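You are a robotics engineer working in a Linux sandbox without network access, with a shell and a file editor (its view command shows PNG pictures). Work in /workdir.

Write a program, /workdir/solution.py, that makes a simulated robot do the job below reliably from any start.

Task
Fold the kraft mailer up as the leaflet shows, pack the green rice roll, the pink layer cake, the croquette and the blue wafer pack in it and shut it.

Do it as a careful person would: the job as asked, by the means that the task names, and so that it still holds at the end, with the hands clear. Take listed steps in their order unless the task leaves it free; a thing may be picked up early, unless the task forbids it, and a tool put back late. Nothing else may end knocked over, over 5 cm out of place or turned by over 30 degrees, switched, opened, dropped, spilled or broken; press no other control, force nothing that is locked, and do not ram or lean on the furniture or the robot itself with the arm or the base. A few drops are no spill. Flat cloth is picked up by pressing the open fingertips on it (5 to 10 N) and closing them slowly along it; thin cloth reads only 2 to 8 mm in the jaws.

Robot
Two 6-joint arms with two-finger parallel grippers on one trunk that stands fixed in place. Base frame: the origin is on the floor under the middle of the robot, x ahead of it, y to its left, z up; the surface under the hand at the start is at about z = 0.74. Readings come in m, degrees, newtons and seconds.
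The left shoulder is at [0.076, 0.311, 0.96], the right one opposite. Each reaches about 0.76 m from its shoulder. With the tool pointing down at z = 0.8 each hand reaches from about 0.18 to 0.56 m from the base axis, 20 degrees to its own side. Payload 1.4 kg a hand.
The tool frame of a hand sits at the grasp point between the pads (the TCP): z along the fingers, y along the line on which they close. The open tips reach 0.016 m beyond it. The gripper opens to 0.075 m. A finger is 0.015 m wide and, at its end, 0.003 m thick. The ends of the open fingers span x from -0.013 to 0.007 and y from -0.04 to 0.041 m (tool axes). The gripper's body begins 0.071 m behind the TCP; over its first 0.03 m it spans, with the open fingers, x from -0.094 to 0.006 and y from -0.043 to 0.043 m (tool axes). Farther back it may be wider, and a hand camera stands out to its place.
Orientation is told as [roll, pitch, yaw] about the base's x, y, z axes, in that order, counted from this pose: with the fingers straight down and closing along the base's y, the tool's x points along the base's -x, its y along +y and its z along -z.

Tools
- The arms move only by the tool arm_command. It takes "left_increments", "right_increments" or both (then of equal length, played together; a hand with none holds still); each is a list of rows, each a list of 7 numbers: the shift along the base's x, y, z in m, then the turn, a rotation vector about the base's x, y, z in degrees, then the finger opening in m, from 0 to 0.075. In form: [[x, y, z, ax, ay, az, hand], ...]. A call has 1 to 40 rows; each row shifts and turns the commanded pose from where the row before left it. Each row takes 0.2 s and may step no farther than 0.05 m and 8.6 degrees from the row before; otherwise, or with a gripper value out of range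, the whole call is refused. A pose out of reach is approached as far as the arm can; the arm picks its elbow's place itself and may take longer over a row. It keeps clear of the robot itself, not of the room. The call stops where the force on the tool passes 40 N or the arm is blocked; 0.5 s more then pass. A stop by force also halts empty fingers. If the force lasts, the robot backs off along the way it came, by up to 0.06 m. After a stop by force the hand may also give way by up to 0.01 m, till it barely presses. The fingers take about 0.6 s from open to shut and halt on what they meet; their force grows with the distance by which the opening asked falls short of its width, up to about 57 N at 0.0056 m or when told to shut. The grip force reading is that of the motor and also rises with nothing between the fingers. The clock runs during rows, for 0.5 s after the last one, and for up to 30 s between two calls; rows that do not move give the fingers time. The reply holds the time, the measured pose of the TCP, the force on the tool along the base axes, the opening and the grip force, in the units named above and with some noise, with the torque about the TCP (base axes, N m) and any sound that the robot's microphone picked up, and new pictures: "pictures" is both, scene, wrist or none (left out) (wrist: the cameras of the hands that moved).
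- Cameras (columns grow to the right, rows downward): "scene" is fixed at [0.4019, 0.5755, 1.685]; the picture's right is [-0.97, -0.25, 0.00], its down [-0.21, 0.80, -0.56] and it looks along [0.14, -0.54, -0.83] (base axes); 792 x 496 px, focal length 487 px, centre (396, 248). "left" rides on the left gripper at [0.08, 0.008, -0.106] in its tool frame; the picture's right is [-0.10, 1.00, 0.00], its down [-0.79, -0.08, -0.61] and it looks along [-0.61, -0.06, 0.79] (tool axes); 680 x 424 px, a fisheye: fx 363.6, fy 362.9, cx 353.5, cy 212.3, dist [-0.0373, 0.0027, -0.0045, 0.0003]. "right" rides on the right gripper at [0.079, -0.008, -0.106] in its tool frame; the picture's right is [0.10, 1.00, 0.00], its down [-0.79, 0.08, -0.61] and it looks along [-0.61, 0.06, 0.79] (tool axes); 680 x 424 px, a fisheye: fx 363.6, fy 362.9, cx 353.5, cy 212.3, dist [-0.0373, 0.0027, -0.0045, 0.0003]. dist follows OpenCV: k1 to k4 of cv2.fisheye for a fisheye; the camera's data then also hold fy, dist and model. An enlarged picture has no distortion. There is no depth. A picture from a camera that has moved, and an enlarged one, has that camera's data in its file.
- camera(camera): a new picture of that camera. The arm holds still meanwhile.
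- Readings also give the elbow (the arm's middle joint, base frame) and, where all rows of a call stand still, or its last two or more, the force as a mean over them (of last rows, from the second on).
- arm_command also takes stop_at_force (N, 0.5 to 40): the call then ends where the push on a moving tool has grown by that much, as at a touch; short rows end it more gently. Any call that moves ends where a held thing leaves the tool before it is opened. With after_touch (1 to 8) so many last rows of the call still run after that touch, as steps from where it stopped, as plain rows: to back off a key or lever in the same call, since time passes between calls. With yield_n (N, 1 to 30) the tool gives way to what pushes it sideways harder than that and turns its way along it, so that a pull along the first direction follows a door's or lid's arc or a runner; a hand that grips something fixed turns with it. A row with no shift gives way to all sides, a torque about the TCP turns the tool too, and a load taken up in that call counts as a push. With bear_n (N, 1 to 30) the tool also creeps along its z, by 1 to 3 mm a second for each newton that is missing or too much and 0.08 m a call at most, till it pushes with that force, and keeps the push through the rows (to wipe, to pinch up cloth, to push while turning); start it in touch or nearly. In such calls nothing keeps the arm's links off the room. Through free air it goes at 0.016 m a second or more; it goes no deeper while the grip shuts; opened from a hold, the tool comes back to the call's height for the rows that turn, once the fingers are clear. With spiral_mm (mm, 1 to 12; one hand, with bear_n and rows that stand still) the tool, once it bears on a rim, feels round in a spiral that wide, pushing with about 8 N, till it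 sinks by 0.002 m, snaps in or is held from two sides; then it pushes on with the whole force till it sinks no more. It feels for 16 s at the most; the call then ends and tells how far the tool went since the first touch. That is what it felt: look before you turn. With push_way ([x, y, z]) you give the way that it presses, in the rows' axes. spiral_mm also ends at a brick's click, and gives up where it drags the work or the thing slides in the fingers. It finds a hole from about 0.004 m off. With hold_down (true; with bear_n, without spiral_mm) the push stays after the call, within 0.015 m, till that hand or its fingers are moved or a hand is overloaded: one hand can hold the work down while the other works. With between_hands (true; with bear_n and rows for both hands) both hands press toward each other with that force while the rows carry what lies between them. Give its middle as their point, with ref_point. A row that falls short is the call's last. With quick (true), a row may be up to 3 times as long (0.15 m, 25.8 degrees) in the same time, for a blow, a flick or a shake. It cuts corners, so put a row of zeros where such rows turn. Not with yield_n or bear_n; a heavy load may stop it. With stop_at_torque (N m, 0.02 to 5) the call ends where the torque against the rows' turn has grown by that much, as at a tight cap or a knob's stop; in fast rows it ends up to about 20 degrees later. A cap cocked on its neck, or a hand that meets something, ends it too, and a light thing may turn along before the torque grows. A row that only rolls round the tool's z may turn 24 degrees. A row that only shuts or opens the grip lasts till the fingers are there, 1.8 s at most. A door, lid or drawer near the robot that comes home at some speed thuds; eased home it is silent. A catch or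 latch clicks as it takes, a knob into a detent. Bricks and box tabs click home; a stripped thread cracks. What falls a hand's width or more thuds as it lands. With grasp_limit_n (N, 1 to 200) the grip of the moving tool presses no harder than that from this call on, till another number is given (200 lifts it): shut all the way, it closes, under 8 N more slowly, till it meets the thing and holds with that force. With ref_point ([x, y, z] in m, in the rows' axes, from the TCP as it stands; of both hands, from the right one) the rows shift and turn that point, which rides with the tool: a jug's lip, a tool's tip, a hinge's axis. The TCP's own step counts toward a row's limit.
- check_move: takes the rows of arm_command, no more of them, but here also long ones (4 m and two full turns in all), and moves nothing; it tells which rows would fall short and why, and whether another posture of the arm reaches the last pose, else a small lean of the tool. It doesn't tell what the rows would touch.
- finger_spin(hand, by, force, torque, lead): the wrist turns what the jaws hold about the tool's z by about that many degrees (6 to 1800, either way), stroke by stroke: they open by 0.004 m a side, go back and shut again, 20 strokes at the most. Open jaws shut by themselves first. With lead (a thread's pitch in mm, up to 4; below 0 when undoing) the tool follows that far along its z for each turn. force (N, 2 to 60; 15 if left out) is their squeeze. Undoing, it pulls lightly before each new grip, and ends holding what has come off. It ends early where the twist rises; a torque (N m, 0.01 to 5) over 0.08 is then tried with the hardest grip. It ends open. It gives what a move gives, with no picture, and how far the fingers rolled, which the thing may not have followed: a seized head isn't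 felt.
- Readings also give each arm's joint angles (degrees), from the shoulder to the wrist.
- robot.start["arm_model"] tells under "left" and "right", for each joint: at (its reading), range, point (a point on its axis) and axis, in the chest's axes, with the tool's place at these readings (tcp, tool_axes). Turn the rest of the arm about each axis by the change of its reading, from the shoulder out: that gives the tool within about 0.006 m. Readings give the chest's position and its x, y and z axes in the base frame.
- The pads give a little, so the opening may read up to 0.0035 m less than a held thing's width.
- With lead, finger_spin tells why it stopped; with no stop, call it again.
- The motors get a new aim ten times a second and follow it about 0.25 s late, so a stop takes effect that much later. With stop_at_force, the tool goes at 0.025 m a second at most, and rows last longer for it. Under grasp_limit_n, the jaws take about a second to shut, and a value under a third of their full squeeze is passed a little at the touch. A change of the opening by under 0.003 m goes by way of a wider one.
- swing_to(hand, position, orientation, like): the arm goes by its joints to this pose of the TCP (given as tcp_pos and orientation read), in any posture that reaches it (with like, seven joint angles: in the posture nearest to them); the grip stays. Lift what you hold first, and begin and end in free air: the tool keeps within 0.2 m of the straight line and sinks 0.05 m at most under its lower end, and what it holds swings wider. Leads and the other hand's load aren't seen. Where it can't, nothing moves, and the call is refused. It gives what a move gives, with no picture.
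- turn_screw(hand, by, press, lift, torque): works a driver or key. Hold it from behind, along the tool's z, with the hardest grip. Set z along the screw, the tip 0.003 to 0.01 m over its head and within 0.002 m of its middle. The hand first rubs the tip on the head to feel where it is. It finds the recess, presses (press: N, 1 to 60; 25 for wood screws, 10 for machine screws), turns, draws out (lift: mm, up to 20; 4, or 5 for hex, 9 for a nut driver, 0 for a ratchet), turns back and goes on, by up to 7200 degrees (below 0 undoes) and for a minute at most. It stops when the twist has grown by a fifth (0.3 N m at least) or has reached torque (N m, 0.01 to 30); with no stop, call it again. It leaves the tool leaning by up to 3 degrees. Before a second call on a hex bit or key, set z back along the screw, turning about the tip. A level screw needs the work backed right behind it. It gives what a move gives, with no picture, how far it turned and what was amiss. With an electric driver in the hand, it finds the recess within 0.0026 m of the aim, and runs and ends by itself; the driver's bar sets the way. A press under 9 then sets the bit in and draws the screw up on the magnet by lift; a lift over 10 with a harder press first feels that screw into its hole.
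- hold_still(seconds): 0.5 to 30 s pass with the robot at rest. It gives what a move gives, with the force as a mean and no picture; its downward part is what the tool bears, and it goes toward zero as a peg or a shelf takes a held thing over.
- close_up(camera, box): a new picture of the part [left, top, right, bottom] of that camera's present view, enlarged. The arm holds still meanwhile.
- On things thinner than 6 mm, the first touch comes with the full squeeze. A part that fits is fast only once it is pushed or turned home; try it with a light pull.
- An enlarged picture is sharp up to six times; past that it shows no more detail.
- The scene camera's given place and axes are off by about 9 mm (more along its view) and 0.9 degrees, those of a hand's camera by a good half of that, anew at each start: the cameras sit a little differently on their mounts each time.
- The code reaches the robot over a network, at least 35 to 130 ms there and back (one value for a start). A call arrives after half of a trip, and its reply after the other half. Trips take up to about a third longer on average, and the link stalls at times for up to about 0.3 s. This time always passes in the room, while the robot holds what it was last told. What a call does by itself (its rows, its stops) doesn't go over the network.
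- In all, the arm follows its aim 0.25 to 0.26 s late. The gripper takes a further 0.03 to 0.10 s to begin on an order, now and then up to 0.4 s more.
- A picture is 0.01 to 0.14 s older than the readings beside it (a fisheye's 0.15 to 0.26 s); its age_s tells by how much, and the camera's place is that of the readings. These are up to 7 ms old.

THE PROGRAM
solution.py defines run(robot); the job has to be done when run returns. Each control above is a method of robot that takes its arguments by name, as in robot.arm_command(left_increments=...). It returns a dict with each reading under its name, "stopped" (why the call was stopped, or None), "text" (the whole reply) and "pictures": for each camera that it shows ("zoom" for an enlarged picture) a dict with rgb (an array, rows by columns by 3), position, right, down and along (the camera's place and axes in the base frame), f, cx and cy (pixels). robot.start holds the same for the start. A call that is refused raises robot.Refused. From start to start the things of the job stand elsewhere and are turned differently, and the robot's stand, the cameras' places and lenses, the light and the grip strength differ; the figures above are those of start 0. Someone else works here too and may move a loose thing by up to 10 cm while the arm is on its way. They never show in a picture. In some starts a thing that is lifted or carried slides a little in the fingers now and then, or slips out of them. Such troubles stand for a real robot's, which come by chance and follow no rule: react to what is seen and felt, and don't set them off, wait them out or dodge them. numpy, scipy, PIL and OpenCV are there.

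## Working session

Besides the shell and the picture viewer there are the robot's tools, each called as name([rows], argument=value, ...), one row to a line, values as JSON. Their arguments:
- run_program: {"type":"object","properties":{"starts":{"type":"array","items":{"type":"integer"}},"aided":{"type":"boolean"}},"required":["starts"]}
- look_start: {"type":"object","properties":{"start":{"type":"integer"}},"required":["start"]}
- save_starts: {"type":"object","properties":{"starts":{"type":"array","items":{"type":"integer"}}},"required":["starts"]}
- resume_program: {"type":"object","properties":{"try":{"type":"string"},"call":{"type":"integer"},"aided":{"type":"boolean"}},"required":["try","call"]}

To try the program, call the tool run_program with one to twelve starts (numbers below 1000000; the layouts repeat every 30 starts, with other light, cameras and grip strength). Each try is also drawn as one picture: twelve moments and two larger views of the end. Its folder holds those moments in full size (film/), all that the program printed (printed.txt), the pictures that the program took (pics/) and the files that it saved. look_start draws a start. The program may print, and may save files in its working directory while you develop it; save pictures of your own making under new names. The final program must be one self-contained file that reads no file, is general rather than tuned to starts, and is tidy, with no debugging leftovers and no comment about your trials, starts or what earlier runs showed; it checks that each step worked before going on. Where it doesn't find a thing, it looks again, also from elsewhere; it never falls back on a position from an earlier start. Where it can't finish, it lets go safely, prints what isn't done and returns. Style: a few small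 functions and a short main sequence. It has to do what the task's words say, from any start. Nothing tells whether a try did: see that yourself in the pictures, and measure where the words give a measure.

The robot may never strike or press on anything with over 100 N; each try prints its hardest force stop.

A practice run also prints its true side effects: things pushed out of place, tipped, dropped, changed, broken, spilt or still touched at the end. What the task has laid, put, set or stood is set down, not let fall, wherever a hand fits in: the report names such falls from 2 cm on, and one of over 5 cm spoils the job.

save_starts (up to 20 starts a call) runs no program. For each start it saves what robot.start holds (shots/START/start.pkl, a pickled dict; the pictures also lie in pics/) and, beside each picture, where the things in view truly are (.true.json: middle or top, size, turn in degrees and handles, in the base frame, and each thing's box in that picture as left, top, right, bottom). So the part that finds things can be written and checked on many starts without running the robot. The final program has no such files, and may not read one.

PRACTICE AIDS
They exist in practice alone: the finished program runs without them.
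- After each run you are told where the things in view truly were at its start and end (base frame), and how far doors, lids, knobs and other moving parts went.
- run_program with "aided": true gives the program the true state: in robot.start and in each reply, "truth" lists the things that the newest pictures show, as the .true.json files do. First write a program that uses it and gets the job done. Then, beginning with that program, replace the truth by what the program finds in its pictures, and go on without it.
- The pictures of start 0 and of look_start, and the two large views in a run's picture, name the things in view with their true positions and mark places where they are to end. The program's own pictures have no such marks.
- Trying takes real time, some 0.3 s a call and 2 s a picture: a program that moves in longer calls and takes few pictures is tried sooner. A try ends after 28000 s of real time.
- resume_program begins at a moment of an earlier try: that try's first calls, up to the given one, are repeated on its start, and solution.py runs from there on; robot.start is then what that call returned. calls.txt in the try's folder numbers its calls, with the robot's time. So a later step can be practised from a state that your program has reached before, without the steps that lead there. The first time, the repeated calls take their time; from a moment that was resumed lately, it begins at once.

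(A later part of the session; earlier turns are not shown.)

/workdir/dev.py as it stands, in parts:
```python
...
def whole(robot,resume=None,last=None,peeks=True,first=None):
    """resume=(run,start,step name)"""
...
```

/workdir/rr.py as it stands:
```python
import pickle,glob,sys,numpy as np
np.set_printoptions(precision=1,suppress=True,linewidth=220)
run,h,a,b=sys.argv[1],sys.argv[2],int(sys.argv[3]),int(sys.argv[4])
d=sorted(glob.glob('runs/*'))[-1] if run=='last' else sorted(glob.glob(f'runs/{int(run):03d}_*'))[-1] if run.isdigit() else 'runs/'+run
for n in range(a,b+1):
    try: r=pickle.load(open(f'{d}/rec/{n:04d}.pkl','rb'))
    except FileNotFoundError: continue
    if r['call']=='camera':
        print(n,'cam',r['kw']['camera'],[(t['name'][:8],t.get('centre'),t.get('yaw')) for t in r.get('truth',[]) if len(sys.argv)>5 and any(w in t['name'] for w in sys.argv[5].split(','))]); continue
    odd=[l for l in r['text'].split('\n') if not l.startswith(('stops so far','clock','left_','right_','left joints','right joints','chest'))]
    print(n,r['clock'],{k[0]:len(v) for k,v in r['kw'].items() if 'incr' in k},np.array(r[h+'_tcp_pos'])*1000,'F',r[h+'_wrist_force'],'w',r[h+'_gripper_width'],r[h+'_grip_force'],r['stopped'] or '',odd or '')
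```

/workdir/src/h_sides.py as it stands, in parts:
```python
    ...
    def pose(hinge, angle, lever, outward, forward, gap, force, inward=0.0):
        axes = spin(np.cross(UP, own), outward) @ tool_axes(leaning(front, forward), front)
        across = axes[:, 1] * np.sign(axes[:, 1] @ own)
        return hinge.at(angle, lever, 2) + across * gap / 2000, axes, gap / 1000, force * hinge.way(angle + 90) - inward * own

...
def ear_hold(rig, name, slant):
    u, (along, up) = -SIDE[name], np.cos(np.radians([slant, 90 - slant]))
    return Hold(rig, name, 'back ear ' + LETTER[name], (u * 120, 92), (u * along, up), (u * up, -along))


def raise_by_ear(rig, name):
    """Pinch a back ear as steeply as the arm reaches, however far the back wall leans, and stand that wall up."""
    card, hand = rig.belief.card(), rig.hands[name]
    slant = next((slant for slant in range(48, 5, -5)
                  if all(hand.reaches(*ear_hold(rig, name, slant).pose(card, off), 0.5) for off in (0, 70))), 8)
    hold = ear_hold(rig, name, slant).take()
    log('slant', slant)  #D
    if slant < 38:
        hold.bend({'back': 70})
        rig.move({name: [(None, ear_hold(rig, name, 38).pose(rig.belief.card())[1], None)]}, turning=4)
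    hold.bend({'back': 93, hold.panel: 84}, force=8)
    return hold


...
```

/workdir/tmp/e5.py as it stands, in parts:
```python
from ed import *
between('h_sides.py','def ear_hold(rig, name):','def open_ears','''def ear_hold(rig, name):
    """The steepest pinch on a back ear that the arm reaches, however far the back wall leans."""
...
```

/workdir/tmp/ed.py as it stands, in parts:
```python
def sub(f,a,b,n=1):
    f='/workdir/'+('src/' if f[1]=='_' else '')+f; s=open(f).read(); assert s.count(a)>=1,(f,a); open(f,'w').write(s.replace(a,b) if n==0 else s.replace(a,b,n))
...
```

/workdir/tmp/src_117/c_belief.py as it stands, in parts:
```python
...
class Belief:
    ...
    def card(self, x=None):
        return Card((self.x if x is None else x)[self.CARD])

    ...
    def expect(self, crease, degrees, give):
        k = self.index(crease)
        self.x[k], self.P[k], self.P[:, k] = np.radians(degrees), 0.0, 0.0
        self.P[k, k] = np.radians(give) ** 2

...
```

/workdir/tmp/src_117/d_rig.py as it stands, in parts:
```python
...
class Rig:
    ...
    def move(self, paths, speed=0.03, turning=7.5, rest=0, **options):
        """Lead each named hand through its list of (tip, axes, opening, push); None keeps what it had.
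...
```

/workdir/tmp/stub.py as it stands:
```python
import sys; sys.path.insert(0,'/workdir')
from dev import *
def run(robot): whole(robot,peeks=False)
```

resume_program(try="121_start135", call=185, aided=true)

```text
start 135: the program ran to its end; ended at 457 s after 68 calls; force stops 0; side effects: order box right side is still touched; order box right inner is still touched; picture: runs/122_start135/film.png
truly, at the start (base frame, m): kraft mailer middle [0.432, 0.083, 0.741], turned -72.0 degrees; green rice roll middle [0.443, 0.393, 0.754], turned -84.0 degrees; kraft mailer inside top [0.436, 0.085, 0.742], turned -72.0 degrees; pink layer cake middle [0.523, 0.396, 0.754], turned -93.0 degrees; croquette middle [0.41, -0.343, 0.754], turned 159.0 degrees; blue wafer pack middle [0.385, -0.419, 0.753], turned 168.0 degrees; kraft mailer right front ear middle [0.384, -0.053, 0.741], turned to -0.0 degrees (shut 90.0, open 0.0); kraft mailer right wall top middle [0.48, -0.065, 0.741], turned to 0.0 degrees (shut 90.0, open 0.0); kraft mailer right inner wall middle [0.49, -0.096, 0.741], turned to 0.0 degrees (shut 90.0, open 0.0); kraft mailer right outer wall middle [0.47, -0.033, 0.741], turned to -0.0 degrees (shut 90.0, open 0.0); kraft mailer front wall middle [0.348, 0.056, 0.741], turned to 0.0 degrees (shut 90.0, open 0.0); kraft mailer right back ear middle [0.551, 0.001, 0.741], turned to 0.0 degrees (shut 90.0, open 0.0); snack tray middle [0.398, -0.381, 0.745], turned 162.0 degrees; snack tray middle [0.483, 0.395, 0.745], turned -88.0 degrees; kraft mailer left front ear middle [0.313, 0.166, 0.741], turned to -0.0 degrees (shut 90.0, open 0.0); kraft mailer left inner wall middle [0.374, 0.263, 0.741], turned to 0.0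 degrees (shut 90.0, open 0.0)
truly, at the end (base frame, m): kraft mailer middle [0.428, 0.011, 0.741], turned -95.0 degrees; green rice roll middle [0.443, 0.393, 0.754], turned -84.0 degrees; pink layer cake middle [0.523, 0.396, 0.754], turned -93.0 degrees; croquette middle [0.41, -0.343, 0.754], turned 159.0 degrees; blue wafer pack middle [0.385, -0.419, 0.753], turned 168.0 degrees; kraft mailer right outer wall middle [0.42, -0.081, 0.772], turned to 90.0 degrees (shut 90.0, open 0.0); kraft mailer right inner wall middle [0.421, -0.076, 0.773], turned to 91.4 degrees (shut 90.0, open 0.0); kraft mailer right front ear middle [0.389, -0.076, 0.77], turned to 89.6 degrees (shut 90.0, open 0.0); kraft mailer right wall top middle [0.42, -0.079, 0.803], turned to 89.1 degrees (shut 90.0, open 0.0); kraft mailer right back ear middle [0.455, -0.082, 0.772], turned to 89.6 degrees (shut 90.0, open 0.0); kraft mailer front wall middle [0.37, 0.015, 0.772], turned to 91.1 degrees (shut 90.0, open 0.0); kraft mailer back wall middle [0.488, 0.006, 0.772], turned to 85.8 degrees (shut 90.0, open 0.0); kraft mailer right lid wing middle [0.483, -0.102, 0.861], turned to 0.5 degrees (shut 90.0, open 0.0); kraft mailer lid middle [0.492, 0.005, 0.86], turned to 2.6 degrees (shut 90.0, open 0.0); kraft mailer left inner wall middle [0.434, 0.098, 0.773], turned to 90.4 degrees (shut 90.0, open 0.0); kraft mailer left front ear middle [0.403, 0.102, 0.771], turned to 89.5 degrees (shut 90.0, open 0.0)
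truly, parts that move: kraft mailer right front ear turns from 90 (shut) to 0 (open) degrees: -0 at the start, -79.5 to 169 on the way, 89.6 at the end; kraft mailer right wall top turns from 90 (shut) to 0 (open) degrees: 0 at the start, 0 to 99.6 on the way, 89.1 at the end; kraft mailer right inner wall turns from 90 (shut) to 0 (open) degrees: 0 at the start, 0 to 107.2 on the way, 91.4 at the end; kraft mailer right outer wall turns from 90 (shut) to 0 (open) degrees: -0 at the start, -0.5 to 90.5 on the way, 90 at the end; kraft mailer front wall turns from 90 (shut) to 0 (open) degrees: 0 at the start, 0 to 164.1 on the way, 91.1 at the end; kraft mailer right back ear turns from 90 (shut) to 0 (open) degrees: 0 at the start, -9.2 to 172 on the way, 89.6 at the end; kraft mailer left front ear turns from 90 (shut) to 0 (open) degrees: -0 at the start, -79.5 to 167.9 on the way, 89.5 at the end; kraft mailer left inner wall turns from 90 (shut) to 0 (open) degrees: 0 at the start, -0.2 to 107.9 on the way, 90.4 at the end
DONE
```

```bash
cd /workdir; cut -c1-250 runs/122*/log.txt
```

```text
== first_side 185
188 l136 0.99 E(427,4,-93) T-E(6,0,1) back 35/34 beL 101/90
take left back ear L [0.2 1.  4.5]
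slant 28
197 r153 0.98 E(426,1,-92) T-E(4,6,1) back 86/93 beL 84/84
208 r137 0.99 E(423,10,-95) T-E(6,2,1) beL 87/84 oR 87/87 tR 88/87 iR 11/11
213 rolled {'back': 85.8, 'front': 91.1, 'beR': 89.5, 'feR': 89.5, 'oR': 89.4, 'tR': 99.6, 'iR': 65.1} tilt 0 tip [ 82. -11.  18.] aim [ 91. -15.  13.] F [ 0. -1.  2.] w 18.5
  ! 217  heard: click, click
221 click 19 2 {'back': 85.8, 'front': 91.1, 'beR': None, 'feR': 89.6, 'oR': 89.8, 'tR': 88.8, 'iR': 91.7} tilt 0 tip [ 88. -13.   8.] aim [ 91. -15.  10.] F [ 1. -1. 20.] w 6.1
push 19 2
== second_side 224
226 l142 0.98 E(420,13,-95) T-E(8,1,-0) feL 89/92 feR 90/92 beR 90/101 oR 90/90 iR 92/90
237 l104 0.98 E(421,9,-95) T-E(6,2,1) beL 91/85 oL 89/89 tL 92/87 iL 10/11 beR 90/101
242 rolled {'back': None, 'front': 91.1, 'beL': 89.5, 'feL': 89.5, 'oL': 89.4, 'tL': 99.2, 'iL': 65.6} tilt 0 tip [-84. -11.  18.] aim [-91. -15.  13.] F [-1. -1.  3.] w 18.5
  ! 246  heard: click, click
250 click 19 4 {'back': None, 'front': 91.1, 'beL': 89.7, 'feL': 89.7, 'oL': 90.1, 'tL': 89.9, 'iL': 90.6} tilt 0 tip [-89. -12.   8.] aim [-91. -15.  10.] F [-0. -2. 19.] w 6.0
push 19 4
== end 253
```

```bash
cd /workdir/tmp && python - <<'E'
from ed import *
sub('h_sides.py',"""        rig.move({name: [(None, ear_hold(rig, name, 38).pose(rig.belief.card())[1], None)]}, turning=4)
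""","""        for axes, grip in ((None, 8), (ear_hold(rig, name, 38).pose(rig.belief.card())[1], 8), (None, 200)):
            rig.move({name: [(None, axes, None)]}, turning=4, grasp_limit_n=grip, rest=2)
""")
E
cd .. && cat > solution.py <<'E'
import sys; sys.path.insert(0,'/workdir')
from dev import *
def run(robot): whole(robot,(121,135,'first_side'),'first_side',peeks=False)
E
python -c "import dev"
```

```text
(no output)
```

resume_program(try="121_start135", call=185, aided=true)

```text
start 135: the program ran to its end; ended at 415 s after 33 calls; force stops 0; side effects: order box right side is still touched; order box right inner is still touched; picture: runs/123_start135/film.png
truly, at the start (base frame, m): kraft mailer middle [0.432, 0.083, 0.741], turned -72.0 degrees; green rice roll middle [0.443, 0.393, 0.754], turned -84.0 degrees; kraft mailer inside top [0.436, 0.085, 0.742], turned -72.0 degrees; pink layer cake middle [0.523, 0.396, 0.754], turned -93.0 degrees; croquette middle [0.41, -0.343, 0.754], turned 159.0 degrees; blue wafer pack middle [0.385, -0.419, 0.753], turned 168.0 degrees; kraft mailer right front ear middle [0.384, -0.053, 0.741], turned to -0.0 degrees (shut 90.0, open 0.0); kraft mailer right wall top middle [0.48, -0.065, 0.741], turned to 0.0 degrees (shut 90.0, open 0.0); kraft mailer right inner wall middle [0.49, -0.096, 0.741], turned to 0.0 degrees (shut 90.0, open 0.0); kraft mailer right outer wall middle [0.47, -0.033, 0.741], turned to -0.0 degrees (shut 90.0, open 0.0); kraft mailer front wall middle [0.348, 0.056, 0.741], turned to 0.0 degrees (shut 90.0, open 0.0); kraft mailer right back ear middle [0.551, 0.001, 0.741], turned to 0.0 degrees (shut 90.0, open 0.0); snack tray middle [0.398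, -0.381, 0.745], turned 162.0 degrees; snack tray middle [0.483, 0.395, 0.745], turned -88.0 degrees; kraft mailer left front ear middle [0.313, 0.166, 0.741], turned to -0.0 degrees (shut 90.0, open 0.0); kraft mailer left inner wall middle [0.374, 0.263, 0.741], turned to 0.0 degrees (shut 90.0, open 0.0)
truly, at the end (base frame, m): kraft mailer middle [0.428, 0.012, 0.741], turned -95.0 degrees; green rice roll middle [0.443, 0.393, 0.754], turned -84.0 degrees; kraft mailer inside top [0.432, 0.012, 0.742], turned -95.0 degrees; pink layer cake middle [0.523, 0.396, 0.754], turned -93.0 degrees; croquette middle [0.41, -0.343, 0.754], turned 159.0 degrees; blue wafer pack middle [0.385, -0.419, 0.753], turned 168.0 degrees; kraft mailer right outer wall middle [0.42, -0.08, 0.772], turned to 89.6 degrees (shut 90.0, open 0.0); kraft mailer right inner wall middle [0.42, -0.075, 0.773], turned to 91.1 degrees (shut 90.0, open 0.0); kraft mailer right front ear middle [0.388, -0.074, 0.77], turned to 89.5 degrees (shut 90.0, open 0.0); kraft mailer right wall top middle [0.42, -0.077, 0.803], turned to 89.4 degrees (shut 90.0, open 0.0); kraft mailer right back ear middle [0.454, -0.08, 0.772], turned to 89.5 degrees (shut 90.0, open 0.0); kraft mailer front wall middle [0.371, 0.017, 0.772], turned to 90.8 degrees (shut 90.0, open 0.0); kraft mailer back wall middle [0.488, 0.006, 0.772], turned to 86.2 degrees (shut 90.0, open 0.0); kraft mailer right lid wing middle [0.482, -0.1, 0.861], turned to 0.6 degrees (shut 90.0, open 0.0); kraft mailer lid middle [0.492, 0.006, 0.86], turned to 2.7 degrees (shut 90.0, open 0.0); kraft mailer left front ear middle [0.405, 0.105, 0.771], turned to 87.6 degrees (shut 90.0, open 0.0)
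truly, parts that move: kraft mailer right front ear turns from 90 (shut) to 0 (open) degrees: -0 at the start, -0 to 94.4 on the way, 89.5 at the end; kraft mailer right wall top turns from 90 (shut) to 0 (open) degrees: 0 at the start, 0 to 100 on the way, 89.4 at the end; kraft mailer right inner wall turns from 90 (shut) to 0 (open) degrees: 0 at the start, 0 to 107.2 on the way, 91.1 at the end; kraft mailer right outer wall turns from 90 (shut) to 0 (open) degrees: -0 at the start, -0.4 to 90.5 on the way, 89.6 at the end; kraft mailer front wall turns from 90 (shut) to 0 (open) degrees: 0 at the start, 0 to 91.7 on the way, 90.8 at the end; kraft mailer right back ear turns from 90 (shut) to 0 (open) degrees: 0 at the start, 0 to 101.2 on the way, 89.5 at the end; kraft mailer left front ear turns from 90 (shut) to 0 (open) degrees: -0 at the start, -0 to 93.9 on the way, 87.6 at the end; kraft mailer left inner wall turns from 90 (shut) to 0 (open) degrees: 0 at the start, -0.2 to 0 on the way, -0 at the end
DONE
```

```bash
cd /workdir; cut -c1-250 runs/123*/log.txt; python rr.py 123 left 189 198 | cut -c1-200
```

```text
== first_side 185
188 l131 0.99 E(427,4,-93) T-E(6,0,1) back 35/34 beL 101/90
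take left back ear L [-0.  -0.4  3.3]
slant 28
199 r167 0.99 E(426,0,-92) T-E(5,6,0) back 86/93 beL 84/84
210 r138 0.99 E(424,8,-95) T-E(6,3,0) beL 88/84 oR 87/87 tR 88/87 iR 11/11
  ! 215  heard: click, click
push 19 2
== end 218
189 364.3 {'l': 5} [505.6  88.  799.8] F [-9.6, 4.0, 0.6] w 0.0399 0.0  
190 366.2 {'l': 5} [505.4  88.1 798.1] F [-1.9, 0.8, -0.2] w 0.0009 51.7  
191 368.0 {'l': 6} [468.   86.2 795.9] F [3.0, -2.2, 1.4] w 0.0009 52.3  
192 369.3 {'l': 3} [467.4  87.  798.2] F [2.3, 0.5, -0.6] w 0.0019 11.7  
193 370.9 {'l': 5} [475.9  89.4 800.4] F [-2.5, 1.2, 0.1] w 0.0019 11.9  
194 372.1 {'l': 3} [475.7  88.9 800.6] F [-0.8, 1.3, 0.0] w 0.001 52.0  
195 374.2 {'l': 7} [451.8  91.5 787.8] F [1.4, -0.4, 5.4] w 0.001 51.6  
196 376.7 {'r': 8} [451.5  91.7 787.5] F [0.0, 0.1, 6.3] w 0.001 52.2  
197 378.3 {'r': 5} [451.5  91.6 787.5] F [0.5, 0.4, 6.7] w 0.001 51.8  
198 379.4 {} [451.5  91.6 787.5] F [0.6, 1.2, 5.7] w 0.001 52.0  
```

```bash
cd /workdir/tmp && python - <<'E'
from ed import *
sub('h_sides.py',"""            rig.move({name: [(None, axes, None)]}, turning=4, grasp_limit_n=grip, rest=2)
""","""            rig.move({name: [(None, axes, None)]}, turning=4, grasp_limit_n=grip, rest=2)
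        rig.belief.expect('back', 66, 3)  # the ear slips back a little in the light grip
""")
E
cd .. && cp tmp/stub.py solution.py && python -c "import dev"
```

```text
(no output)
```

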